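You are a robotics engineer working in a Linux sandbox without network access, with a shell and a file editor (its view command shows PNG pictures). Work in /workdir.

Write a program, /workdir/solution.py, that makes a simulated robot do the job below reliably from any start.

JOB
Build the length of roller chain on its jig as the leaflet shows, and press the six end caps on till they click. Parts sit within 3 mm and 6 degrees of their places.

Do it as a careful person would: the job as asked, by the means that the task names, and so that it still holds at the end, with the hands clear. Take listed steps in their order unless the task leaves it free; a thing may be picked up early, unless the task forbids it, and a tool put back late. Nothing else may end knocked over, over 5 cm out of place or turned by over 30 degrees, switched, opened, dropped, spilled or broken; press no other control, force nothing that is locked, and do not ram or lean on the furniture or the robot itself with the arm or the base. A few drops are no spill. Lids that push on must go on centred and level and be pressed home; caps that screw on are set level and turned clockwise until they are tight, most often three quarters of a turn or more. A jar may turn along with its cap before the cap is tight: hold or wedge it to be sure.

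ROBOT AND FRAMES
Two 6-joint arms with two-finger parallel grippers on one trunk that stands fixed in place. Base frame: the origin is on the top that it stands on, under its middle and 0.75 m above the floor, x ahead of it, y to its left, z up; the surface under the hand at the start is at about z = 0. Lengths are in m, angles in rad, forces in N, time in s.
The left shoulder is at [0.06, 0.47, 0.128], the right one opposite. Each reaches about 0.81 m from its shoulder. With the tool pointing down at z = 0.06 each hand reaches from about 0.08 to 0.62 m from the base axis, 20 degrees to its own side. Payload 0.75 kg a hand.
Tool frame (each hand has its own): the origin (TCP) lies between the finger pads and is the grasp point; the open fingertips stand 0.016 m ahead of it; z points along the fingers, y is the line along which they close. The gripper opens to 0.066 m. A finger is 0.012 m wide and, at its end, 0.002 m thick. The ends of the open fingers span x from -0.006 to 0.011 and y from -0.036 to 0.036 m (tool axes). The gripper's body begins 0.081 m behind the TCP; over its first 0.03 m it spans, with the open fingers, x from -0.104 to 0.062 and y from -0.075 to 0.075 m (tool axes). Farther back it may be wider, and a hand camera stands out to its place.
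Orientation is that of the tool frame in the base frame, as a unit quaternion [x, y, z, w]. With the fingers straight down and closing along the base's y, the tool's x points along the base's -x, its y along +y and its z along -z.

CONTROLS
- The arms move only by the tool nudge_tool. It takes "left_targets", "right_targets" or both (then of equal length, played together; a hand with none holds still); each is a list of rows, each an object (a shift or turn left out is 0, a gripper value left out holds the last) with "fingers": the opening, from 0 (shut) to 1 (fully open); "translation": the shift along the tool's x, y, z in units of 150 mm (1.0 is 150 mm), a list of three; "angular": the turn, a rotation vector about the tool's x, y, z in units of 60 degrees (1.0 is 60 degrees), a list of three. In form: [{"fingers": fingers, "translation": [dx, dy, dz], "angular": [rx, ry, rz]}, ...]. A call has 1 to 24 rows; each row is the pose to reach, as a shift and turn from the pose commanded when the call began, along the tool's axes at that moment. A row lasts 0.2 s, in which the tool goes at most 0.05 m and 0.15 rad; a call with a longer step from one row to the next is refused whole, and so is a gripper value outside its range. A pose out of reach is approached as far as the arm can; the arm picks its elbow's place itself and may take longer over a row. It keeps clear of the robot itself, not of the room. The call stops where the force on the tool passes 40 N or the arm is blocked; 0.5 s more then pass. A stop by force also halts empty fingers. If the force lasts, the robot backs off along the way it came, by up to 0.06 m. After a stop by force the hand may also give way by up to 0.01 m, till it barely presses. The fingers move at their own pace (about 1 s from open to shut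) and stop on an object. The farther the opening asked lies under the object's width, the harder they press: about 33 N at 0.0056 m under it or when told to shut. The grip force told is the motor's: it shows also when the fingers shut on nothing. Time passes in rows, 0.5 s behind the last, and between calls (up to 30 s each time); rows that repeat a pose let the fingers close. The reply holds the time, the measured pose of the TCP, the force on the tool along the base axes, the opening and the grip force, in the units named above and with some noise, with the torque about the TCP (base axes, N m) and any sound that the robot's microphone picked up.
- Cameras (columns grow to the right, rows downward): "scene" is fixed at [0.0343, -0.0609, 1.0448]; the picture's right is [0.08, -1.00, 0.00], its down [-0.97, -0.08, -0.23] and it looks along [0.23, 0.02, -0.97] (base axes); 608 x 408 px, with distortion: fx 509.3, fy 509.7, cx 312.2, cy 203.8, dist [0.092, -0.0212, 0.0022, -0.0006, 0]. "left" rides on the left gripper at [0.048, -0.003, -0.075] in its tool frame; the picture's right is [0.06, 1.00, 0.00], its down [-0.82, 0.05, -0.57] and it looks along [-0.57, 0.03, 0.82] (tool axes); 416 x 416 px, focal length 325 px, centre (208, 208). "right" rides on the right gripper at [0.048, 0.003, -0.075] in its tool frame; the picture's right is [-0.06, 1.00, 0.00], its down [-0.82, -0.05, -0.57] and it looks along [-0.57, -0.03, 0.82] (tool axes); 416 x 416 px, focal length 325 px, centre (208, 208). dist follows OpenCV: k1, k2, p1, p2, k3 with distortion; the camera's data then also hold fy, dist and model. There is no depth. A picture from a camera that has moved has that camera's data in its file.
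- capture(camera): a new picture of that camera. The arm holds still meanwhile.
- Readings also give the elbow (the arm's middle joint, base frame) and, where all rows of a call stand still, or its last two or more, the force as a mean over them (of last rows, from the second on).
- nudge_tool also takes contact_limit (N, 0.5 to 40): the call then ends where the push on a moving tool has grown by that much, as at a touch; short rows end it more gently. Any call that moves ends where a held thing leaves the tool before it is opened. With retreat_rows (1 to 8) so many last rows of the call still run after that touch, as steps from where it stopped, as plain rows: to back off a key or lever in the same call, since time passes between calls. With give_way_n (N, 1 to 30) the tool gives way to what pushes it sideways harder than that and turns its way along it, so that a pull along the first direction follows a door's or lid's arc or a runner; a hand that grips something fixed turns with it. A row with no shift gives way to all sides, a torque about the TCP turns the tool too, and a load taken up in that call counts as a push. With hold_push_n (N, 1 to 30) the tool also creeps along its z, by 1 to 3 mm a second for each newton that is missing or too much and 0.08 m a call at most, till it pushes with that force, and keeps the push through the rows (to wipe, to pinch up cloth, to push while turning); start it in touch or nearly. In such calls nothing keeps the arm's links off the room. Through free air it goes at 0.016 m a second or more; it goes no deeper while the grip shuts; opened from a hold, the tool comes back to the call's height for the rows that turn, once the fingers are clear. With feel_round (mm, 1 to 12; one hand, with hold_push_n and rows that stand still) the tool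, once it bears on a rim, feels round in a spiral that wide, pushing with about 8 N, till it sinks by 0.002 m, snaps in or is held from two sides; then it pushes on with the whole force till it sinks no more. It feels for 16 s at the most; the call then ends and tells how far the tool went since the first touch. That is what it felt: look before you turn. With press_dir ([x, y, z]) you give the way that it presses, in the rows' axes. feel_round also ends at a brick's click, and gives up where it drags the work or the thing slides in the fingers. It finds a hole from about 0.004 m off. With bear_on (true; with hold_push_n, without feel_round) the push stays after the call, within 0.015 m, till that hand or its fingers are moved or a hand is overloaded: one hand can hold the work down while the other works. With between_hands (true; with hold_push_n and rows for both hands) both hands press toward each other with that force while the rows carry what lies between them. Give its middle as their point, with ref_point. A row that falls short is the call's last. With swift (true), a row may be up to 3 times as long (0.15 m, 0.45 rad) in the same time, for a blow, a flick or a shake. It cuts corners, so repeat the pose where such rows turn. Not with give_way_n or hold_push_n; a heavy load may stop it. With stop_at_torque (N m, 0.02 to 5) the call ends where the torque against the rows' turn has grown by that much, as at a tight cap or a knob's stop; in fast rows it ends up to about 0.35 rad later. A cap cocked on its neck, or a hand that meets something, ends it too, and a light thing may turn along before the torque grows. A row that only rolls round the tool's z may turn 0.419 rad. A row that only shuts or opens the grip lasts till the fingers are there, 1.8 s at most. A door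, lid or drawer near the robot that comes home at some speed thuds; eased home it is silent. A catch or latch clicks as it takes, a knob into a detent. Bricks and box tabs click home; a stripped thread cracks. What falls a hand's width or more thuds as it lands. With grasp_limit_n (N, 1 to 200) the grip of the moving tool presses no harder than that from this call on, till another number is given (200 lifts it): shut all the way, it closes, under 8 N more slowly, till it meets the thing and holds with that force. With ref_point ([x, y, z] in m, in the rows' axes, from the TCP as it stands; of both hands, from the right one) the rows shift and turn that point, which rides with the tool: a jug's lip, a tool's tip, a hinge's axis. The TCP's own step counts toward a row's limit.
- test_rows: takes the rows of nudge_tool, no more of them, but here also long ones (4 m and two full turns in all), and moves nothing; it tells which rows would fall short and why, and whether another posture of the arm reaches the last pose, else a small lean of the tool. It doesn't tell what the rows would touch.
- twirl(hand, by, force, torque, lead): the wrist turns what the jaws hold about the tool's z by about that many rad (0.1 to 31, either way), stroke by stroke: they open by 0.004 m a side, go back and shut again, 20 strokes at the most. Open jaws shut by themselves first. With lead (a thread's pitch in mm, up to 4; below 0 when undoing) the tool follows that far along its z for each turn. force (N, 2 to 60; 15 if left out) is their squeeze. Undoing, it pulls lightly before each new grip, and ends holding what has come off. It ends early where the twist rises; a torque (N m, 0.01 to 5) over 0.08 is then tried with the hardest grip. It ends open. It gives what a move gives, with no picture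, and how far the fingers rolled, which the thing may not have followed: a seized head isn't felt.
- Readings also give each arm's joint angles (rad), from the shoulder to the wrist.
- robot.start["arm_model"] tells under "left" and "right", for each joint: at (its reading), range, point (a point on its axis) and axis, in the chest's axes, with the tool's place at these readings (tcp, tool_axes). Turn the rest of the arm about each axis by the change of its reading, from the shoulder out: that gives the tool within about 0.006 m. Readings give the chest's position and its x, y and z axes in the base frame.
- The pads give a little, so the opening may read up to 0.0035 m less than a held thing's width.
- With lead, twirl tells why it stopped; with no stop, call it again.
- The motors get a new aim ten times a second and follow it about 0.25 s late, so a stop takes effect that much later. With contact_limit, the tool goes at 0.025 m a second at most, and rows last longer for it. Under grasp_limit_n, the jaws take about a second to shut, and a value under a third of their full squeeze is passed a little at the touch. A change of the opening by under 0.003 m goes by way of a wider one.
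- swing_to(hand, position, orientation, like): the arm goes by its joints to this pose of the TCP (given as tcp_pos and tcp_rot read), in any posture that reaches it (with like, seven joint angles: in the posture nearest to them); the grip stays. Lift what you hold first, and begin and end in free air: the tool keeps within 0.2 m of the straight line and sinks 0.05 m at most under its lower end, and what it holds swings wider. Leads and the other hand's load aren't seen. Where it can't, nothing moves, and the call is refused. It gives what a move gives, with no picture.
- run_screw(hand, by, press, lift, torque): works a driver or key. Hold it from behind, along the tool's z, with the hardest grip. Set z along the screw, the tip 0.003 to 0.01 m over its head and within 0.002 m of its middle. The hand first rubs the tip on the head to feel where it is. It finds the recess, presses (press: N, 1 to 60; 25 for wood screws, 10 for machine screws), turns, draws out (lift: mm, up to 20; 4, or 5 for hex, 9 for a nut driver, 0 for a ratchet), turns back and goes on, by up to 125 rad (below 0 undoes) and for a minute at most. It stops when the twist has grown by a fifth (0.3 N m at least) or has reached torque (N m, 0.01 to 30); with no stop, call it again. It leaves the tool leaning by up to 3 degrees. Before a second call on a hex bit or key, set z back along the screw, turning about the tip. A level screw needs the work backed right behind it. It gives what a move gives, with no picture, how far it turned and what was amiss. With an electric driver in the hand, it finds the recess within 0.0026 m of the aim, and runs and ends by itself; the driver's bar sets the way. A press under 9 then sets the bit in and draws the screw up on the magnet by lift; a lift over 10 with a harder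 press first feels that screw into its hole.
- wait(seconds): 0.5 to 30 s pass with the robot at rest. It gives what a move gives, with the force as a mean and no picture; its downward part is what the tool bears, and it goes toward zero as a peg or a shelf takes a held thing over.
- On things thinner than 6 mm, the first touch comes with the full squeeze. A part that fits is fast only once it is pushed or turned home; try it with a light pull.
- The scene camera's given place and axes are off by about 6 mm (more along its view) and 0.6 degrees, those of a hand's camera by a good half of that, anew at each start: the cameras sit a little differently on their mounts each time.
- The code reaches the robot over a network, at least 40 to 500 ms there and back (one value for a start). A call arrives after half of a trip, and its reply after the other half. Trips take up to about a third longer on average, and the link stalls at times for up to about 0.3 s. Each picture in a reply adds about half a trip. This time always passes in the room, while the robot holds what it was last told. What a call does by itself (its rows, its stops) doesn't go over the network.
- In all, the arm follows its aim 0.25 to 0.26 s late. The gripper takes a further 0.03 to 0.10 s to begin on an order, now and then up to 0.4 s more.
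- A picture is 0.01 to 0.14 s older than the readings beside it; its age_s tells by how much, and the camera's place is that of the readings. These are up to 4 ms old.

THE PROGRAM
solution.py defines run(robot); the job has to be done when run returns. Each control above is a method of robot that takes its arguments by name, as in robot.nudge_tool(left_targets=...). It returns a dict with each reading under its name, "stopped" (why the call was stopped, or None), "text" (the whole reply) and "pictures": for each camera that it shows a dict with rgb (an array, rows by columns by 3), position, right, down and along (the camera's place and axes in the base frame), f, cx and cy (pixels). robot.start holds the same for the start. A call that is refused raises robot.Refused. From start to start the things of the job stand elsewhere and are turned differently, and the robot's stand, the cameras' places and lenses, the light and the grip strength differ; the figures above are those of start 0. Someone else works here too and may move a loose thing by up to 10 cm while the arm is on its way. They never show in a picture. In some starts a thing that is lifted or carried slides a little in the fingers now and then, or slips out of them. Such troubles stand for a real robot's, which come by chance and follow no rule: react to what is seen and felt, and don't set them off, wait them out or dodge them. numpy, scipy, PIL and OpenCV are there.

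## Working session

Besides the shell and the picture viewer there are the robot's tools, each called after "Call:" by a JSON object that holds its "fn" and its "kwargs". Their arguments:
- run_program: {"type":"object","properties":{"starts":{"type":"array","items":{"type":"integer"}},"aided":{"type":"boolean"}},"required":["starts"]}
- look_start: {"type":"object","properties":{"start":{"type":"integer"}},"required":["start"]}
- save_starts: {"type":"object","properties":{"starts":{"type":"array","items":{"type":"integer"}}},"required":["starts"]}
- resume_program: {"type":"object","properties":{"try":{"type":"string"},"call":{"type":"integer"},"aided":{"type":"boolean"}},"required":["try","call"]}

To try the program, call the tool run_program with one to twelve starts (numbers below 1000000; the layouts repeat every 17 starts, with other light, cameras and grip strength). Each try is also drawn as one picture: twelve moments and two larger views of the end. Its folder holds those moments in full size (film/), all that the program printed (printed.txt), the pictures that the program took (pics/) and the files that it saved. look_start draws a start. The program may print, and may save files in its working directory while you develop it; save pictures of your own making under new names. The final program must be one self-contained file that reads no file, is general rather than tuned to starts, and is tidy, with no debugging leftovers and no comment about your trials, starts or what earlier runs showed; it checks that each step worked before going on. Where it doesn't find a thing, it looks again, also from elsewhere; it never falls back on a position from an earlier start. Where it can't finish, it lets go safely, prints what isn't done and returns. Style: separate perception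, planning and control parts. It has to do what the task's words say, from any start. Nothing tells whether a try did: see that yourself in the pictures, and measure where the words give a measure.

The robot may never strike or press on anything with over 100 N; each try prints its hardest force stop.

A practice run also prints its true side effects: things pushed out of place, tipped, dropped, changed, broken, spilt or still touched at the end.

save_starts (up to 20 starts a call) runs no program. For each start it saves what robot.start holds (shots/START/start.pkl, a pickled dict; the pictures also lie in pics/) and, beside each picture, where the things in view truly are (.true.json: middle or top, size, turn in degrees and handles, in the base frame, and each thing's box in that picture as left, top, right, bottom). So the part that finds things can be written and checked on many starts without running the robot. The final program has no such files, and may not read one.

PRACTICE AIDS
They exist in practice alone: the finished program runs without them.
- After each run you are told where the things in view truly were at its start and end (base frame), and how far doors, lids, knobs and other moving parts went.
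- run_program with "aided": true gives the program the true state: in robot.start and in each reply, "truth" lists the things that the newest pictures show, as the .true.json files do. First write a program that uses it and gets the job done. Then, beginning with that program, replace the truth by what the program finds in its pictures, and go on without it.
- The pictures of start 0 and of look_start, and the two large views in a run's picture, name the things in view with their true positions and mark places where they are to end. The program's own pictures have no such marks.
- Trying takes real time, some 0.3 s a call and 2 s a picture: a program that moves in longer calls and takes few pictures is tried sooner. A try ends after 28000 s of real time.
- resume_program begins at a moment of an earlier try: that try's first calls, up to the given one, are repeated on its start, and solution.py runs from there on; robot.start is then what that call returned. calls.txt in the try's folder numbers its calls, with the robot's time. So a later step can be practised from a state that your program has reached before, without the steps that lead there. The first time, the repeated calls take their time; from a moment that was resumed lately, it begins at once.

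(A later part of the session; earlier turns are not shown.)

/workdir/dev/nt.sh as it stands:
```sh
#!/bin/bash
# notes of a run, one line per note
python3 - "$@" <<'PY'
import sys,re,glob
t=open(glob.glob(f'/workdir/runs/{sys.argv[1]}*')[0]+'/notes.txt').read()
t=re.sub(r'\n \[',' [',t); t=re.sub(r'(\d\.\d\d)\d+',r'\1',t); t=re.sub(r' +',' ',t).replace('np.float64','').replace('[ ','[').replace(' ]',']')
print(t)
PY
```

Call:
{"fn": "run_program", "kwargs": {"starts": [153,154,155,156,157,158,159,161,162,163,164,167], "aided": true}}

```text
start 153: the program ran to its end; ended at 2822 s after 1333 calls; force stops 0; side effects: none; picture: runs/024_start153/film.png
truly, at the start (base frame, m): pin link middle [0.425, 0.288, 0.073], turned -9.0 degrees; outer plate middle [0.132, 0.271, 0.025], turned -78.0 degrees; pin link middle [0.433, 0.144, 0.073], turned 50.0 degrees; outer plate middle [0.146, 0.202, 0.025], turned -78.0 degrees; pin link middle [0.374, -0.101, 0.073], turned 12.0 degrees; outer plate middle [0.161, 0.134, 0.025], turned -78.0 degrees; inner link middle [0.216, 0.083, 0.008], turned 177.0 degrees; inner link middle [0.323, -0.176, 0.007], turned -31.0 degrees; conveyor roller middle [0.273, -0.332, 0.07], turned -75.0 degrees; conveyor roller middle [0.29, -0.395, 0.07], turned -75.0 degrees; conveyor roller middle [0.307, -0.457, 0.07], turned -75.0 degrees; conveyor roller middle [0.331, -0.316, 0.07], turned -75.0 degrees; conveyor roller middle [0.348, -0.379, 0.07], turned -75.0 degrees; conveyor roller middle [0.365, -0.442, 0.07], turned -75.0 degrees; end cap middle [0.175, -0.358, 0.023], turned -75.0 degrees; end cap middle [0.192, -0.421, 0.023], turned -75.0 degrees
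truly, at the end (base frame, m): pin link middle [0.26, -0.1, 0.084], turned -90.0 degrees; outer plate middle [0.26, -0.036, 0.037], turned 90.0 degrees; pin link middle [0.26, -0.037, 0.084], turned 90.0 degrees; outer plate middle [0.26, -0.099, 0.037], turned 89.0 degrees; pin link middle [0.26, -0.163, 0.084], turned -90.0 degrees; outer plate middle [0.26, -0.163, 0.037], turned -91.0 degrees; inner link middle [0.26, -0.068, 0.029], turned -90.0 degrees; inner link middle [0.26, -0.131, 0.029], turned -90.0 degrees; conveyor roller middle [0.26, -0.052, 0.092], turned -94.0 degrees; conveyor roller middle [0.261, -0.116, 0.092], turned 130.0 degrees; conveyor roller middle [0.261, -0.179, 0.092], turned -176.0 degrees; conveyor roller middle [0.26, -0.021, 0.092], turned -115.0 degrees; conveyor roller middle [0.261, -0.084, 0.092], turned -144.0 degrees; conveyor roller middle [0.261, -0.147, 0.092], turned -15.0 degrees; end cap middle [0.26, -0.053, 0.154], turned 151.0 degrees; end cap middle [0.26, -0.116, 0.154], turned 20.0 degrees
Setback: the fingers do not get down to the inner link
Setback: the end cap is not where it was
The chain is built.
calls 1333 real 3801 cpu 214

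start 154: the program ran to its end; ended at 3445 s after 1690 calls; force stops 0; side effects: end cap on the floor; picture: runs/024_start154/film.png
truly, at the start (base frame, m): pin link middle [0.249, 0.333, 0.073], turned -91.0 degrees; outer plate middle [0.214, 0.228, 0.025], turned -89.0 degrees; pin link middle [0.392, 0.167, 0.073], turned 76.0 degrees; outer plate middle [0.215, 0.158, 0.025], turned -89.0 degrees; pin link middle [0.18, 0.353, 0.073], turned -97.0 degrees; outer plate middle [0.215, 0.088, 0.025], turned -89.0 degrees; inner link middle [0.384, -0.073, 0.007], turned -138.0 degrees; inner link middle [0.122, 0.012, 0.007], turned -137.0 degrees; conveyor roller middle [0.33, -0.3, 0.07], turned -89.0 degrees; conveyor roller middle [0.331, -0.365, 0.07], turned -89.0 degrees; conveyor roller middle [0.332, -0.43, 0.07], turned -89.0 degrees; conveyor roller middle [0.39, -0.3, 0.07], turned -89.0 degrees; conveyor roller middle [0.391, -0.365, 0.07], turned -89.0 degrees; conveyor roller middle [0.392, -0.43, 0.07], turned -89.0 degrees; end cap middle [0.228, -0.302, 0.023], turned -89.0 degrees; end cap middle [0.229, -0.367, 0.023], turned -89.0 degrees
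truly, at the end (base frame, m): pin link middle [0.26, -0.1, 0.084], turned 90.0 degrees; outer plate middle [0.26, -0.036, 0.037], turned -90.0 degrees; pin link middle [0.26, -0.036, 0.084], turned 90.0 degrees; outer plate middle [0.26, -0.1, 0.037], turned -90.0 degrees; pin link middle [0.26, -0.163, 0.084], turned 90.0 degrees; outer plate middle [0.26, -0.163, 0.037], turned -90.0 degrees; inner link middle [0.26, -0.131, 0.029], turned 90.0 degrees; inner link middle [0.26, -0.068, 0.029], turned 90.0 degrees; conveyor roller middle [0.26, -0.052, 0.092], turned 9.0 degrees; conveyor roller middle [0.26, -0.116, 0.092], turned -140.0 degrees; conveyor roller middle [0.26, -0.179, 0.092], turned 44.0 degrees; conveyor roller middle [0.26, -0.021, 0.092], turned 159.0 degrees; conveyor roller middle [0.261, -0.084, 0.092], turned -166.0 degrees; conveyor roller middle [0.26, -0.147, 0.092], turned -154.0 degrees; end cap middle [0.26, -0.052, 0.154], turned -133.0 degrees; end cap middle [0.26, -0.179, 0.154], turned -155.0 degrees
Setback: end cap 3 is not in its place
Setback: no end cap is found within reach
Setback: stopped on the way
Setback: no end cap is found within reach
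Not done: end cap 3
calls 1690 real 4540 cpu 359

start 155: the program ran to its end; ended at 1911 s after 996 calls; force stops 0; side effects: none; picture: runs/024_start155/film.png
truly, at the start (base frame, m): pin link middle [0.502, 0.122, 0.006], turned 71.0 degrees; outer plate middle [0.241, 0.233, 0.025], turned -89.0 degrees; pin link middle [0.35, -0.1, 0.073], turned 19.0 degrees; outer plate middle [0.241, 0.163, 0.025], turned -89.0 degrees; pin link middle [0.16, 0.291, 0.073], turned 51.0 degrees; outer plate middle [0.242, 0.093, 0.025], turned -89.0 degrees; inner link middle [0.368, 0.327, 0.007], turned -13.0 degrees; inner link middle [0.148, -0.099, 0.007], turned 170.0 degrees; conveyor roller middle [0.338, -0.359, 0.07], turned -108.0 degrees; conveyor roller middle [0.317, -0.42, 0.07], turned -108.0 degrees; conveyor roller middle [0.296, -0.482, 0.07], turned -108.0 degrees; conveyor roller middle [0.395, -0.378, 0.07], turned -108.0 degrees; conveyor roller middle [0.374, -0.439, 0.07], turned -108.0 degrees; conveyor roller middle [0.353, -0.501, 0.07], turned -108.0 degrees; end cap middle [0.229, -0.247, 0.007], turned 37.0 degrees; end cap middle [0.22, -0.388, 0.023], turned -108.0 degrees
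truly, at the end (base frame, m): pin link middle [0.26, -0.1, 0.084], turned 90.0 degrees; outer plate middle [0.26, -0.036, 0.037], turned -90.0 degrees; pin link middle [0.26, -0.163, 0.084], turned -90.0 degrees; outer plate middle [0.26, -0.1, 0.037], turned 90.0 degrees; pin link middle [0.26, -0.037, 0.084], turned -90.0 degrees; inner link middle [0.26, -0.068, 0.029], turned 90.0 degrees; inner link middle [0.26, -0.131, 0.029], turned -90.0 degrees; conveyor roller middle [0.26, -0.021, 0.092], turned -130.0 degrees; conveyor roller middle [0.26, -0.084, 0.092], turned -42.0 degrees; conveyor roller middle [0.261, -0.148, 0.092], turned 70.0 degrees; conveyor roller middle [0.26, -0.052, 0.092], turned 6.0 degrees; conveyor roller middle [0.26, -0.115, 0.092], turned -64.0 degrees; conveyor roller middle [0.26, -0.179, 0.092], turned -110.0 degrees; end cap middle [0.26, -0.021, 0.154], turned 37.0 degrees; end cap middle [0.26, -0.084, 0.154], turned -85.0 degrees; end cap middle [0.26, -0.147, 0.154], turned 140.0 degrees
The chain is built.
calls 996 real 2914 cpu 195

start 156: the program ran to its end; ended at 2122 s after 1050 calls; force stops 0; side effects: none; picture: runs/024_start156/film.png
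truly, at the start (base frame, m): pin link middle [0.425, 0.119, 0.073], turned -102.0 degrees; outer plate middle [0.206, 0.273, 0.025], turned -82.0 degrees; pin link middle [0.106, 0.31, 0.073], turned -20.0 degrees; outer plate middle [0.216, 0.204, 0.025], turned -82.0 degrees; pin link middle [0.127, -0.093, 0.073], turned -119.0 degrees; outer plate middle [0.227, 0.135, 0.025], turned -82.0 degrees; inner link middle [0.168, 0.213, 0.007], turned -67.0 degrees; inner link middle [0.39, -0.174, 0.007], turned -60.0 degrees; conveyor roller middle [0.313, -0.333, 0.07], turned -82.0 degrees; conveyor roller middle [0.323, -0.398, 0.07], turned -82.0 degrees; conveyor roller middle [0.332, -0.462, 0.07], turned -82.0 degrees; conveyor roller middle [0.373, -0.324, 0.07], turned -82.0 degrees; conveyor roller middle [0.382, -0.389, 0.07], turned -82.0 degrees; conveyor roller middle [0.392, -0.453, 0.07], turned -82.0 degrees; end cap middle [0.212, -0.348, 0.023], turned -82.0 degrees; end cap middle [0.222, -0.412, 0.023], turned -82.0 degrees
truly, at the end (base frame, m): pin link middle [0.26, -0.036, 0.084], turned -90.0 degrees; outer plate middle [0.26, -0.036, 0.037], turned 90.0 degrees; pin link middle [0.26, -0.1, 0.084], turned -90.0 degrees; outer plate middle [0.26, -0.1, 0.037], turned 89.0 degrees; pin link middle [0.26, -0.163, 0.084], turned 90.0 degrees; inner link middle [0.26, -0.068, 0.029], turned -90.0 degrees; inner link middle [0.26, -0.132, 0.029], turned 90.0 degrees; conveyor roller middle [0.261, -0.052, 0.092], turned 53.0 degrees; conveyor roller middle [0.26, -0.115, 0.092], turned -147.0 degrees; conveyor roller middle [0.261, -0.179, 0.092], turned 146.0 degrees; conveyor roller middle [0.26, -0.02, 0.092], turned 53.0 degrees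; conveyor roller middle [0.26, -0.083, 0.092], turned -107.0 degrees; conveyor roller middle [0.261, -0.147, 0.092], turned -105.0 degrees; end cap middle [0.26, -0.052, 0.154], turned -57.0 degrees; end cap middle [0.26, -0.116, 0.154], turned -58.0 degrees; end cap middle [0.26, -0.179, 0.154], turned 144.0 degrees
The chain is built.
calls 1050 real 3024 cpu 123

start 157: the program ran to its end; ended at 2654 s after 1367 calls; force stops 0; side effects: none; picture: runs/024_start157/film.png
truly, at the start (base frame, m): pin link middle [0.406, 0.344, 0.073], turned 3.0 degrees; outer plate middle [0.215, 0.424, 0.025], turned -92.0 degrees; pin link middle [0.071, 0.202, 0.073], turned -37.0 degrees; outer plate middle [0.213, 0.354, 0.025], turned -92.0 degrees; pin link middle [0.163, 0.147, 0.073], turned 139.0 degrees; outer plate middle [0.21, 0.284, 0.025], turned -92.0 degrees; inner link middle [0.379, 0.132, 0.007], turned 159.0 degrees; inner link middle [0.436, 0.416, 0.007], turned -118.0 degrees; conveyor roller middle [0.256, -0.144, 0.07], turned -105.0 degrees; conveyor roller middle [0.239, -0.207, 0.07], turned -105.0 degrees; conveyor roller middle [0.222, -0.27, 0.07], turned -105.0 degrees; conveyor roller middle [0.314, -0.16, 0.07], turned -105.0 degrees; conveyor roller middle [0.297, -0.223, 0.07], turned -105.0 degrees; conveyor roller middle [0.28, -0.285, 0.07], turned -105.0 degrees; end cap middle [0.158, -0.117, 0.023], turned -105.0 degrees; end cap middle [0.141, -0.18, 0.023], turned -105.0 degrees
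truly, at the end (base frame, m): pin link middle [0.26, 0.163, 0.084], turned -90.0 degrees; outer plate middle [0.26, 0.163, 0.037], turned -90.0 degrees; pin link middle [0.26, 0.1, 0.084], turned -90.0 degrees; outer plate middle [0.26, 0.1, 0.037], turned 90.0 degrees; pin link middle [0.26, 0.037, 0.084], turned 90.0 degrees; outer plate middle [0.26, 0.037, 0.037], turned -90.0 degrees; inner link middle [0.26, 0.068, 0.029], turned -91.0 degrees; inner link middle [0.26, 0.132, 0.029], turned 90.0 degrees; conveyor roller middle [0.26, 0.179, 0.092], turned 140.0 degrees; conveyor roller middle [0.261, 0.116, 0.092], turned 57.0 degrees; conveyor roller middle [0.26, 0.053, 0.092], turned 91.0 degrees; conveyor roller middle [0.26, 0.147, 0.092], turned -146.0 degrees; conveyor roller middle [0.26, 0.084, 0.092], turned 66.0 degrees; conveyor roller middle [0.26, 0.021, 0.092], turned 90.0 degrees; end cap middle [0.26, 0.179, 0.154], turned -103.0 degrees; end cap middle [0.26, 0.116, 0.154], turned -99.0 degrees
Setback: roller 3 is not in its place
Setback: roller 4 is not in its place
The chain is built.
calls 1367 real 3868 cpu 412

start 158: the program ran to its end; ended at 1999 s after 978 calls; force stops 0; side effects: none; picture: runs/024_start158/film.png
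truly, at the start (base frame, m): pin link middle [0.382, 0.288, 0.073], turned -89.0 degrees; outer plate middle [0.207, 0.227, 0.025], turned -95.0 degrees; pin link middle [0.391, -0.038, 0.073], turned 57.0 degrees; outer plate middle [0.201, 0.157, 0.025], turned -95.0 degrees; pin link middle [0.096, 0.067, 0.073], turned -100.0 degrees; outer plate middle [0.195, 0.088, 0.025], turned -95.0 degrees; inner link middle [0.292, 0.326, 0.007], turned 78.0 degrees; inner link middle [0.163, 0.278, 0.007], turned 117.0 degrees; conveyor roller middle [0.295, -0.282, 0.07], turned -92.0 degrees; conveyor roller middle [0.292, -0.347, 0.07], turned -92.0 degrees; conveyor roller middle [0.29, -0.412, 0.07], turned -92.0 degrees; conveyor roller middle [0.355, -0.284, 0.07], turned -92.0 degrees; conveyor roller middle [0.352, -0.349, 0.07], turned -92.0 degrees; conveyor roller middle [0.35, -0.414, 0.07], turned -92.0 degrees; end cap middle [0.205, -0.229, 0.007], turned 50.0 degrees; end cap middle [0.191, -0.343, 0.023], turned -92.0 degrees
truly, at the end (base frame, m): pin link middle [0.26, -0.036, 0.084], turned -90.0 degrees; outer plate middle [0.26, -0.036, 0.037], turned 90.0 degrees; pin link middle [0.26, -0.163, 0.084], turned 90.0 degrees; outer plate middle [0.26, -0.1, 0.037], turned 90.0 degrees; pin link middle [0.26, -0.1, 0.084], turned 90.0 degrees; outer plate middle [0.26, -0.163, 0.037], turned -89.0 degrees; inner link middle [0.26, -0.068, 0.029], turned 90.0 degrees; inner link middle [0.26, -0.131, 0.029], turned -90.0 degrees; conveyor roller middle [0.26, -0.02, 0.092], turned -112.0 degrees; conveyor roller middle [0.26, -0.084, 0.092], turned -156.0 degrees; conveyor roller middle [0.26, -0.147, 0.092], turned 62.0 degrees; conveyor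 roller middle [0.261, -0.052, 0.092], turned 16.0 degrees; conveyor roller middle [0.26, -0.115, 0.092], turned 42.0 degrees; conveyor roller middle [0.26, -0.179, 0.092], turned 21.0 degrees; end cap middle [0.26, -0.02, 0.154], turned -131.0 degrees; end cap middle [0.26, -0.084, 0.154], turned 42.0 degrees
The chain is built.
calls 978 real 2915 cpu 141

start 159: the program ran to its end; ended at 1714 s after 933 calls; force stops 0; side effects: none; picture: runs/024_start159/film.png
truly, at the start (base frame, m): pin link middle [0.45, 0.284, 0.073], turned 22.0 degrees; outer plate middle [0.217, 0.3, 0.025], turned -90.0 degrees; pin link middle [0.103, 0.225, 0.073], turned -126.0 degrees; outer plate middle [0.217, 0.23, 0.025], turned -90.0 degrees; pin link middle [0.394, -0.103, 0.073], turned 129.0 degrees; outer plate middle [0.217, 0.16, 0.025], turned -90.0 degrees; inner link middle [0.225, 0.084, 0.007], turned -150.0 degrees; inner link middle [0.152, 0.311, 0.007], turned 33.0 degrees; conveyor roller middle [0.292, -0.25, 0.07], turned -101.0 degrees; conveyor roller middle [0.28, -0.314, 0.07], turned -101.0 degrees; conveyor roller middle [0.267, -0.378, 0.07], turned -101.0 degrees; conveyor roller middle [0.351, -0.262, 0.07], turned -101.0 degrees; conveyor roller middle [0.338, -0.325, 0.07], turned -101.0 degrees; conveyor roller middle [0.326, -0.389, 0.07], turned -101.0 degrees; end cap middle [0.191, -0.231, 0.023], turned -101.0 degrees; end cap middle [0.179, -0.295, 0.023], turned -101.0 degrees
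truly, at the end (base frame, m): pin link middle [0.26, 0.014, 0.084], turned -90.0 degrees; outer plate middle [0.26, 0.014, 0.037], turned -90.0 degrees; pin link middle [0.26, -0.05, 0.084], turned -90.0 degrees; outer plate middle [0.26, -0.05, 0.037], turned 90.0 degrees; pin link middle [0.26, -0.114, 0.084], turned 90.0 degrees; outer plate middle [0.26, -0.113, 0.037], turned -90.0 degrees; inner link middle [0.26, -0.082, 0.029], turned -90.0 degrees; inner link middle [0.26, -0.018, 0.029], turned -90.0 degrees; conveyor roller middle [0.26, 0.03, 0.092], turned -78.0 degrees; conveyor roller middle [0.261, -0.034, 0.092], turned -170.0 degrees; conveyor roller middle [0.26, -0.097, 0.092], turned -124.0 degrees; conveyor roller middle [0.26, -0.002, 0.092], turned 121.0 degrees; conveyor roller middle [0.26, -0.066, 0.092], turned -144.0 degrees; conveyor roller middle [0.26, -0.129, 0.092], turned 56.0 degrees; end cap middle [0.26, 0.029, 0.154], turned -169.0 degrees; end cap middle [0.26, -0.034, 0.154], turned 54.0 degrees
The chain is built.
calls 933 real 2644 cpu 116

start 161: the program ran to its end; ended at 2315 s after 1206 calls; force stops 1, the hardest at 41 N; side effects: none; picture: runs/024_start161/film.png
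truly, at the start (base frame, m): pin link middle [0.187, 0.262, 0.073], turned 42.0 degrees; outer plate middle [0.216, 0.493, 0.025], turned -88.0 degrees; pin link middle [0.231, 0.48, 0.031], turned -83.0 degrees; outer plate middle [0.224, 0.422, 0.025], turned -88.0 degrees; pin link middle [0.153, 0.148, 0.073], turned 53.0 degrees; inner link middle [0.283, 0.356, 0.023], turned 19.0 degrees; inner link middle [0.407, 0.206, 0.007], turned 120.0 degrees; conveyor roller middle [0.219, -0.122, 0.07], turned -100.0 degrees; conveyor roller middle [0.207, -0.186, 0.07], turned -100.0 degrees; conveyor roller middle [0.196, -0.25, 0.07], turned -100.0 degrees; conveyor roller middle [0.278, -0.133, 0.07], turned -100.0 degrees; conveyor roller middle [0.266, -0.197, 0.07], turned -100.0 degrees; conveyor roller middle [0.255, -0.261, 0.07], turned -100.0 degrees; end cap middle [0.119, -0.104, 0.023], turned -100.0 degrees; end cap middle [0.107, -0.168, 0.023], turned -100.0 degrees; end cap middle [0.095, -0.232, 0.023], turned -100.0 degrees
truly, at the end (base frame, m): pin link middle [0.26, 0.1, 0.084], turned -90.0 degrees; outer plate middle [0.26, 0.163, 0.037], turned -90.0 degrees; pin link middle [0.26, 0.163, 0.084], turned 90.0 degrees; outer plate middle [0.26, 0.1, 0.037], turned -90.0 degrees; pin link middle [0.26, 0.037, 0.084], turned 90.0 degrees; outer plate middle [0.26, 0.037, 0.037], turned 90.0 degrees; inner link middle [0.26, 0.132, 0.029], turned -90.0 degrees; inner link middle [0.26, 0.069, 0.029], turned -90.0 degrees; conveyor roller middle [0.26, 0.179, 0.092], turned -166.0 degrees; conveyor roller middle [0.26, 0.116, 0.092], turned -100.0 degrees; conveyor roller middle [0.26, 0.052, 0.092], turned 83.0 degrees; conveyor roller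 middle [0.26, 0.147, 0.092], turned -146.0 degrees; conveyor roller middle [0.26, 0.084, 0.092], turned -92.0 degrees; conveyor roller middle [0.26, 0.021, 0.092], turned 88.0 degrees; end cap middle [0.26, 0.147, 0.154], turned -100.0 degrees; end cap middle [0.26, 0.116, 0.154], turned -100.0 degrees
Setback: the end cap is not where it was
The chain is built.
calls 1206 real 3512 cpu 247

start 162: the program ran to its end; ended at 1749 s after 919 calls; force stops 0; side effects: none; picture: runs/024_start162/film.png
truly, at the start (base frame, m): pin link middle [0.195, 0.077, 0.073], turned 118.0 degrees; outer plate middle [0.224, 0.403, 0.025], turned -95.0 degrees; pin link middle [0.35, -0.01, 0.073], turned -9.0 degrees; outer plate middle [0.218, 0.333, 0.025], turned -95.0 degrees; pin link middle [0.423, 0.33, 0.073], turned 104.0 degrees; outer plate middle [0.211, 0.263, 0.025], turned -95.0 degrees; inner link middle [0.133, 0.368, 0.007], turned 175.0 degrees; inner link middle [0.361, 0.407, 0.023], turned -44.0 degrees; conveyor roller middle [0.282, -0.208, 0.07], turned -89.0 degrees; conveyor roller middle [0.284, -0.273, 0.07], turned -89.0 degrees; conveyor roller middle [0.286, -0.338, 0.07], turned -89.0 degrees; conveyor roller middle [0.342, -0.207, 0.07], turned -89.0 degrees; conveyor roller middle [0.344, -0.272, 0.07], turned -89.0 degrees; conveyor roller middle [0.346, -0.336, 0.07], turned -89.0 degrees; end cap middle [0.18, -0.211, 0.023], turned -89.0 degrees; end cap middle [0.182, -0.276, 0.023], turned -89.0 degrees
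truly, at the end (base frame, m): pin link middle [0.26, 0.0, 0.084], turned 90.0 degrees; outer plate middle [0.26, 0.064, 0.037], turned 90.0 degrees; pin link middle [0.26, -0.063, 0.084], turned 90.0 degrees; outer plate middle [0.26, 0.0, 0.037], turned 90.0 degrees; pin link middle [0.26, 0.064, 0.084], turned -90.0 degrees; outer plate middle [0.26, -0.063, 0.037], turned -90.0 degrees; inner link middle [0.26, -0.031, 0.029], turned -90.0 degrees; inner link middle [0.26, 0.032, 0.029], turned 90.0 degrees; conveyor roller middle [0.26, 0.048, 0.092], turned 53.0 degrees; conveyor roller middle [0.26, -0.016, 0.092], turned -64.0 degrees; conveyor roller middle [0.26, -0.079, 0.092], turned 21.0 degrees; conveyor roller middle [0.26, 0.08, 0.092], turned -113.0 degrees; conveyor roller middle [0.26, 0.016, 0.092], turned -153.0 degrees; conveyor roller middle [0.26, -0.047, 0.092], turned -22.0 degrees; end cap middle [0.26, 0.048, 0.154], turned -43.0 degrees; end cap middle [0.26, -0.016, 0.154], turned 120.0 degrees
The chain is built.
calls 919 real 2604 cpu 114

start 163: the program ran to its end; ended at 2942 s after 1546 calls; force stops 0; side effects: none; picture: runs/024_start163/film.png
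truly, at the start (base frame, m): pin link middle [0.38, 0.145, 0.073], turned -80.0 degrees; outer plate middle [0.206, 0.423, 0.025], turned -92.0 degrees; pin link middle [0.357, 0.01, 0.073], turned 84.0 degrees; outer plate middle [0.203, 0.353, 0.025], turned -92.0 degrees; pin link middle [0.397, 0.409, 0.073], turned -178.0 degrees; outer plate middle [0.2, 0.283, 0.025], turned -92.0 degrees; inner link middle [0.115, 0.301, 0.007], turned -21.0 degrees; inner link middle [0.192, 0.026, 0.007], turned 85.0 degrees; conveyor roller middle [0.26, -0.17, 0.07], turned -87.0 degrees; conveyor roller middle [0.264, -0.234, 0.07], turned -87.0 degrees; conveyor roller middle [0.267, -0.299, 0.07], turned -87.0 degrees; conveyor roller middle [0.32, -0.166, 0.07], turned -87.0 degrees; conveyor roller middle [0.323, -0.231, 0.07], turned -87.0 degrees; conveyor roller middle [0.327, -0.296, 0.07], turned -87.0 degrees; end cap middle [0.158, -0.176, 0.023], turned -87.0 degrees; end cap middle [0.162, -0.241, 0.023], turned -87.0 degrees
truly, at the end (base frame, m): pin link middle [0.26, 0.05, 0.084], turned 90.0 degrees; outer plate middle [0.26, 0.114, 0.037], turned 90.0 degrees; pin link middle [0.26, -0.013, 0.084], turned 90.0 degrees; outer plate middle [0.26, 0.051, 0.037], turned 90.0 degrees; pin link middle [0.26, 0.114, 0.084], turned -90.0 degrees; outer plate middle [0.26, -0.013, 0.037], turned 89.0 degrees; inner link middle [0.26, 0.082, 0.029], turned -90.0 degrees; inner link middle [0.26, 0.019, 0.029], turned 90.0 degrees; conveyor roller middle [0.26, 0.098, 0.092], turned -128.0 degrees; conveyor roller middle [0.26, 0.034, 0.092], turned 61.0 degrees; conveyor roller middle [0.261, -0.029, 0.092], turned 86.0 degrees; conveyor roller middle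 [0.26, 0.13, 0.092], turned -155.0 degrees; conveyor roller middle [0.26, 0.066, 0.092], turned -174.0 degrees; conveyor roller middle [0.261, 0.003, 0.092], turned 2.0 degrees; end cap middle [0.26, 0.098, 0.154], turned 35.0 degrees; end cap middle [0.26, 0.034, 0.154], turned 131.0 degrees
Setback: the fingers do not get down to the pin link
Setback: stopped close to the goal
Setback: stopped close to the goal
Setback: roller 4 is not in its place
Setback: stopped on the way
The chain is built.
calls 1546 real 4026 cpu 293

start 164: the program ran to its end; ended at 2315 s after 1270 calls; force stops 0; side effects: none; picture: runs/024_start164/film.png
truly, at the start (base frame, m): pin link middle [0.408, 0.088, 0.073], turned 99.0 degrees; pin link middle [0.077, 0.299, 0.073], turned -71.0 degrees; pin link middle [0.344, 0.093, 0.073], turned -7.0 degrees; inner link middle [0.389, 0.218, 0.014], turned 169.0 degrees; inner link middle [0.374, 0.436, 0.007], turned -177.0 degrees; conveyor roller middle [0.315, -0.241, 0.07], turned -93.0 degrees; conveyor roller middle [0.312, -0.306, 0.07], turned -93.0 degrees; conveyor roller middle [0.308, -0.371, 0.07], turned -93.0 degrees; conveyor roller middle [0.375, -0.244, 0.07], turned -93.0 degrees; conveyor roller middle [0.371, -0.309, 0.07], turned -93.0 degrees; conveyor roller middle [0.368, -0.374, 0.07], turned -93.0 degrees; end cap middle [0.227, -0.148, 0.007], turned -134.0 degrees; end cap middle [0.21, -0.301, 0.023], turned -93.0 degrees; end cap middle [0.206, -0.366, 0.023], turned -93.0 degrees; end cap middle [0.26, -0.238, 0.023], turned -93.0 degrees; end cap middle [0.257, -0.303, 0.023], turned -93.0 degrees
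truly, at the end (base frame, m): pin link middle [0.26, -0.063, 0.084], turned 90.0 degrees; outer plate middle [0.26, 0.064, 0.037], turned 90.0 degrees; pin link middle [0.26, 0.064, 0.084], turned 90.0 degrees; outer plate middle [0.26, 0.0, 0.037], turned -91.0 degrees; pin link middle [0.26, 0.0, 0.084], turned 90.0 degrees; outer plate middle [0.26, -0.063, 0.037], turned -90.0 degrees; inner link middle [0.26, -0.031, 0.029], turned 90.0 degrees; inner link middle [0.26, 0.032, 0.029], turned -90.0 degrees; conveyor roller middle [0.26, 0.079, 0.092], turned 89.0 degrees; conveyor roller middle [0.26, 0.016, 0.092], turned 37.0 degrees; conveyor roller middle [0.26, -0.048, 0.092], turned -157.0 degrees; conveyor roller middle [0.26, 0.048, 0.092], turned 86.0 degrees; conveyor roller middle [0.26, -0.016, 0.092], turned -114.0 degrees; conveyor roller middle [0.261, -0.079, 0.092], turned -143.0 degrees; end cap middle [0.26, 0.08, 0.154], turned -66.0 degrees; end cap middle [0.26, 0.016, 0.154], turned -30.0 degrees
Setback: the inner link is not where it was
Setback: roller 2 is not in its place
The chain is built.
calls 1270 real 3429 cpu 204

start 167: the program ran to its end; ended at 1837 s after 1021 calls; force stops 0; side effects: none; picture: runs/024_start167/film.png
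truly, at the start (base frame, m): pin link middle [0.141, 0.291, 0.073], turned 30.0 degrees; outer plate middle [0.217, 0.45, 0.025], turned -90.0 degrees; pin link middle [0.383, 0.129, 0.073], turned 78.0 degrees; outer plate middle [0.217, 0.38, 0.025], turned -90.0 degrees; pin link middle [0.144, 0.209, 0.073], turned -116.0 degrees; outer plate middle [0.217, 0.31, 0.025], turned -90.0 degrees; inner link middle [0.219, 0.528, 0.007], turned -78.0 degrees; conveyor roller middle [0.312, -0.151, 0.07], turned -85.0 degrees; conveyor roller middle [0.317, -0.216, 0.07], turned -85.0 degrees; conveyor roller middle [0.323, -0.28, 0.07], turned -85.0 degrees; conveyor roller middle [0.371, -0.146, 0.07], turned -85.0 degrees; conveyor roller middle [0.377, -0.21, 0.07], turned -85.0 degrees; conveyor roller middle [0.382, -0.275, 0.07], turned -85.0 degrees; end cap middle [0.21, -0.16, 0.023], turned -85.0 degrees; end cap middle [0.215, -0.224, 0.023], turned -85.0 degrees; end cap middle [0.221, -0.289, 0.023], turned -85.0 degrees
truly, at the end (base frame, m): pin link middle [0.26, 0.163, 0.084], turned -90.0 degrees; outer plate middle [0.26, 0.163, 0.037], turned 90.0 degrees; pin link middle [0.26, 0.037, 0.084], turned 90.0 degrees; outer plate middle [0.26, 0.1, 0.037], turned -90.0 degrees; pin link middle [0.26, 0.1, 0.084], turned -90.0 degrees; outer plate middle [0.26, 0.037, 0.037], turned -90.0 degrees; inner link middle [0.26, 0.069, 0.029], turned 90.0 degrees; inner link middle [0.26, 0.132, 0.029], turned 90.0 degrees; conveyor roller middle [0.26, 0.147, 0.092], turned -88.0 degrees; conveyor roller middle [0.26, 0.084, 0.092], turned -86.0 degrees; conveyor roller middle [0.26, 0.021, 0.092], turned -60.0 degrees; conveyor roller middle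 [0.26, 0.179, 0.092], turned -158.0 degrees; conveyor roller middle [0.26, 0.116, 0.092], turned 66.0 degrees; conveyor roller middle [0.26, 0.053, 0.092], turned 120.0 degrees; end cap middle [0.26, 0.148, 0.154], turned -98.0 degrees; end cap middle [0.26, 0.084, 0.154], turned 64.0 degrees
The chain is built.
calls 1021 real 2833 cpu 117
```

```bash
cd /workdir/dev; for r in $(ls /workdir/runs | grep "^024"); do echo "== $r: $(./nt.sh $r | grep "SETBACK\|!!\|thud" | sed 's/SETBACK//' | cut -c1-90 | tr '\n' ';')"; done; wc -l /tmp/m1.txt; pgrep -f m1.py
```

```text
== 024_start153: #310  the fingers do not get down to the inner link;#670 heard thud;#1087  the end cap is not where it was;
== 024_start154: #1123 heard thud;#1124 heard thud, thud;#1181  end cap 3 is not in its place;#1361  no end cap is found within reach;#1509 !! None ["left hand out of reach, approached as far as the arm can: row 7 (row 7: th;#1509  stopped on the way;#1686  no end cap is found within reach;
== 024_start155: 
== 024_start156: 
== 024_start157: #560  roller 3 is not in its place;#786  roller 4 is not in its place;
== 024_start158: 
== 024_start159: 
== 024_start161: #421 !! stopped in row 6 (left hand): the force on the tool passed its limit at 41 N (the ;#884  the end cap is not where it was;
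== 024_start162: 
== 024_start163: #227  the fingers do not get down to the pin link;#446 !! None ["left hand out of reach, approached as far as the arm can: row 4 (row 4: the;#446  stopped close to the goal;#529 !! None ["left hand out of reach, approached as far as the arm can: row 3 (row 3: the;#529  stopped close to the goal;#940  roller 4 is not in its place;#943 heard thud;#1021 !! None ["left hand out of reach, approached as far as the arm can: row 20 (row 20: ;#1021  stopped on the way;
== 024_start164: #279  the inner link is not where it was;#667 heard thud;#679  roller 2 is not in its place;
== 024_start167: 
496 /tmp/m1.txt
```

```bash
cd /workdir/dev; w() { ./nt.sh $1 | awk -v a=$2 -v b=$3 '{n=substr($1,2)+0; if(n>=a&&n<=b) print}' | cut -c1-140; echo; }; w 024_start154 1060 1181; w 024_start157 510 560; w 024_start157 735 786; w 024_start163 885 945; w 024_start164 625 679; w 024_start153 640 690
```

```text
#1061 in hand 0.6 [-1.7 0.3 3.6 -0.5 -2.8 -0.7]
#1061 enter [0. 0.] [[2.8 3.4 -2.2]]
#1063 in hand 0.69 [-1.7 0.3 3.6 -0.7 -2.5 -0.8]
#1069 dip [[1.3 1.4 -1.7]]
#1071 in hand 0.6 [-1.6 0.1 3.2 -0.3 -3. -0.5]
#1071 enter [0. 0.] [[4. 4.3 -2.1]]
#1073 in hand 0.74 [-2.5 0.1 5. -0.3 -2.5 -0.5]
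#1079 dip [[0.9 1.2 -1.8]]
#1081 in hand 0.63 [-2.1 -0.2 4.2 0.6 -2.9 -0.1]
#1081 enter [1.6 0.] [[2.3 3.1 -2.]]
#1083 in hand 0.7 [-2. -0.2 4. 0.7 -2.8 -0.3]
#1087 dip [[-0. 0.5 -1.9]]
#1089 in hand 0.66 [-1.9 -0.1 4. 0.5 -2.5 -0.5]
#1089 enter [-1.6 0.] [[2.1 2.7 -2.4]]
#1091 in hand 0.72 [-4.2 0.1 7.8 -0.1 -2.3 -0.8]
#1096 dip [[0.1 1. -2.4]]
#1098 in hand 0.65 [-4. 0.3 7.7 -0.6 -2. -1.2]
#1098 enter [0.8 1.4] [[1.8 3.4 -2.9]]
#1100 in hand 0.74 [-2.2 0.6 4.6 -1.4 -2.5 -1.9]
#1105 dip [[1.8 -0.3 -2.]]
#1107 in hand 0.63 [-5.8 0. 10.5 0.2 -3. -0.8]
#1107 enter [-0.8 -1.4] [[10.9 0.9 -2.3]]
#1109 in hand 0.68 [-5.5 -0.1 9.9 0.5 -3.1 -0.6]
#1114 dip [[-0.3 1.5 -5.1]]
#1116 in hand 0.67 [-3.1 -0.7 5.9 2.2 -3.1 0.3]
#1116 enter [-0.8 1.4] [[-4.5 1.4 -10.9]]
#1121 press 14.0 [2.1 3.6 -2.]
#1123 heard thud
#1124 heard thud, thud
#1129 seat end cap 3 0.01 0.01 2.0
#1129 PRESS end cap 3 right 0.0 0.0
#1139 slid 15.83 [-0.7 -0.8 -0.5]
#1147 press 23.0 [0.1 0.9 -7.4]
#1155 seat end cap 3 0.04 0.04 2.0
#1155 PRESS end cap 3 right 0.0 0.0
#1165 slid 17.95 [0.1 -0.4 1.3]
#1173 press 23.0 [1.8 1.8 -7.4]
#1181 seat end cap 3 0.03 0.03 2.0
#1181 SETBACK end cap 3 is not in its place

#510 seat roller 2 0.72 0.72 -1.0
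#516 side 0.79 [-0. -0.2 -0.6 0.2 0.1 -9.]
#516 MOVE roller 3 right 2.7 [238.9 -208.4 69.7] slot w 20.5 lean 45 at [0. 0. 96.] deep 4.0
#519 close 0.75 0.68 80 [0.2 -0. -0.6 -0. -0. 6.2]
#523 take miss [0.3 -0.2 -0.2] open 19.3
#529 in hand 0.67 [-0. -0.2 2.8 -0.4 5.5 -0.1]
#534 dip [[0.4 0.7 -1.9]]
#536 in hand 0.68 [0.7 -0.2 0.9 -0.4 5.8 -0.2]
#536 enter [0. 0.] [[0.1 0.4 -5.9]]
#544 slid 113.61 [0.9 -0.1 4.4]
#552 seat roller 3 0.21 0.21 -1.0
#556 seat roller 3 0.21 0.22 9.5
#560 seat roller 3 0.22 0.22 -1.0
#560 SETBACK roller 3 is not in its place

#739 dip [[0.6 0.4 -1.3]]
#741 in hand 0.72 [1.3 -0.4 1.1 0.7 6.4 -0.5]
#741 enter [0. 0.] [[1. 1.9 -0.6]]
#743 in hand 0.72 [1.4 -0.5 0.9 0.7 6.6 -0.6]
#762 dip [[-0.2 -0.1 -2.5]]
#764 in hand 0.69 [1.3 -0.5 0.9 0.8 6.2 -0.5]
#764 enter [0. 0.] [[-1. -2.4 -6.7]]
#771 slid 112.82 [0.8 2.1 34.8]
#778 seat roller 4 0.2 0.2 -1.0
#782 seat roller 4 0.21 0.21 0.5
#786 seat roller 4 0.22 0.22 -1.0
#786 SETBACK roller 4 is not in its place

#886 side 0.88 [0.3 -0.1 -0. 0. 0. 4.4]
#886 MOVE roller 4 right 1.3 [259.7 -235.6 70.7] slot w 20.5 lean 25 at [0. 0. 96.] deep 4.0
#889 close 0.88 0.85 84 [-0.3 0.5 -0.2 0.4 0.2 6.4]
#898 take miss [0.2 0.4 -0.4] open 19.5
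#904 in hand 0.74 [-0.1 0.4 -0.2 0.7 -0.2 0.3]
#910 dip [[0.3 0.1 -0.9]]
#912 in hand 0.81 [-3.7 0.4 -0.3 0.6 -15.1 0.7]
#912 enter [0. 0.] [[0.8 -27.4 -3.2]]
#914 in hand 0.74 [-2.5 0.4 -1.5 0.7 -15. 0.7]
#922 dip [[-1. -0.8 -5.2]]
#924 in hand 0.68 [-3.8 0.4 -0. 0.6 -14.7 0.6]
#924 enter [0. 0.] [[-0.8 1.5 -7.2]]
#926 slid 112.33 [0.8 0.9 104.5]
#932 seat roller 4 -0.12 0.11 113.0
#936 seat roller 4 -0.11 0.1 113.0
#940 seat roller 4 -0.09 0.05 120.5
#940 SETBACK roller 4 is not in its place
#943 heard thud

#626 slid 94.57 [-1.2 -0.4 5.]
#633 seat roller 1 0.74 0.74 -1.0
#637 side 0.87 [0.2 -0.3 0.1 -0. -0. 0.]
#637 MOVE roller 2 right 1.7 [373.9 -243.1 70.5] slot w 20.5 lean 35 at [0. 0. 96.] deep 4.0
#640 close 0.85 0.77 36 [0. -0.1 -0.1 -0.1 -0. -0.]
#648 take miss [0.2 0.2 -2.7] open 19.40
#654 in hand 0.81 [3.7 -0.8 -2. 1. 13. -1.2]
#662 dip [[-0.1 0.4 -4.3]]
#664 in hand 0.81 [4.3 -0.8 -1.8 1. 12.5 -1.1]
#664 enter [0. 0.] [[0.8 3.3 -5.2]]
#665 slid 114.35 [-2.1 1.6 115.4]
#667 heard thud
#671 seat roller 2 0.14 0.14 2.0
#675 seat roller 2 0.13 0.13 2.0
#679 seat roller 2 0.12 0.12 0.5
#679 SETBACK roller 2 is not in its place

#642 side 0.75 [-0.3 0. 0.2 -0. 0. -0.]
#642 MOVE outer plate 2 left 2.7 [148.8 200.6 25.4] slot w 15.7 lean 30 at [0. 0. 1.1] deep 12.0
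#645 close 0.76 0.81 64 [-0.4 0.1 0. -0.1 0.1 0.]
#650 take miss [0.1 -0.9 0.2] open 15.0
#656 in hand 0.76 [1.1 -0. 0.8 0. 0. -0.]
#663 dip [[-0. -0. -0.9] [-0. -0. -0.9]]
#665 in hand 0.68 [1.2 -0. 0.7 0.1 -0.3 -0.]
#665 enter [0. 0.] [[-0.2 -0.4 -5.3] [-0. -0.4 -5.7]]
#668 slid 43.79 [0.4 0.3 7.4]
#670 heard thud
#675 seat outer plate 2 0.49 0.49 0.5
#680 side 0.48 [0.9 0.2 0.5 0. -0.1 0.1]
#680 MOVE outer plate 3 right 1.9 [163.1 133.1 25.5] slot w 15.7 lean 20 at [0. 0. 1.1] deep 12.0
#684 close 0.57 0.73 64 [-0.3 -0.1 0.1 0. -0.1 0.1]
```

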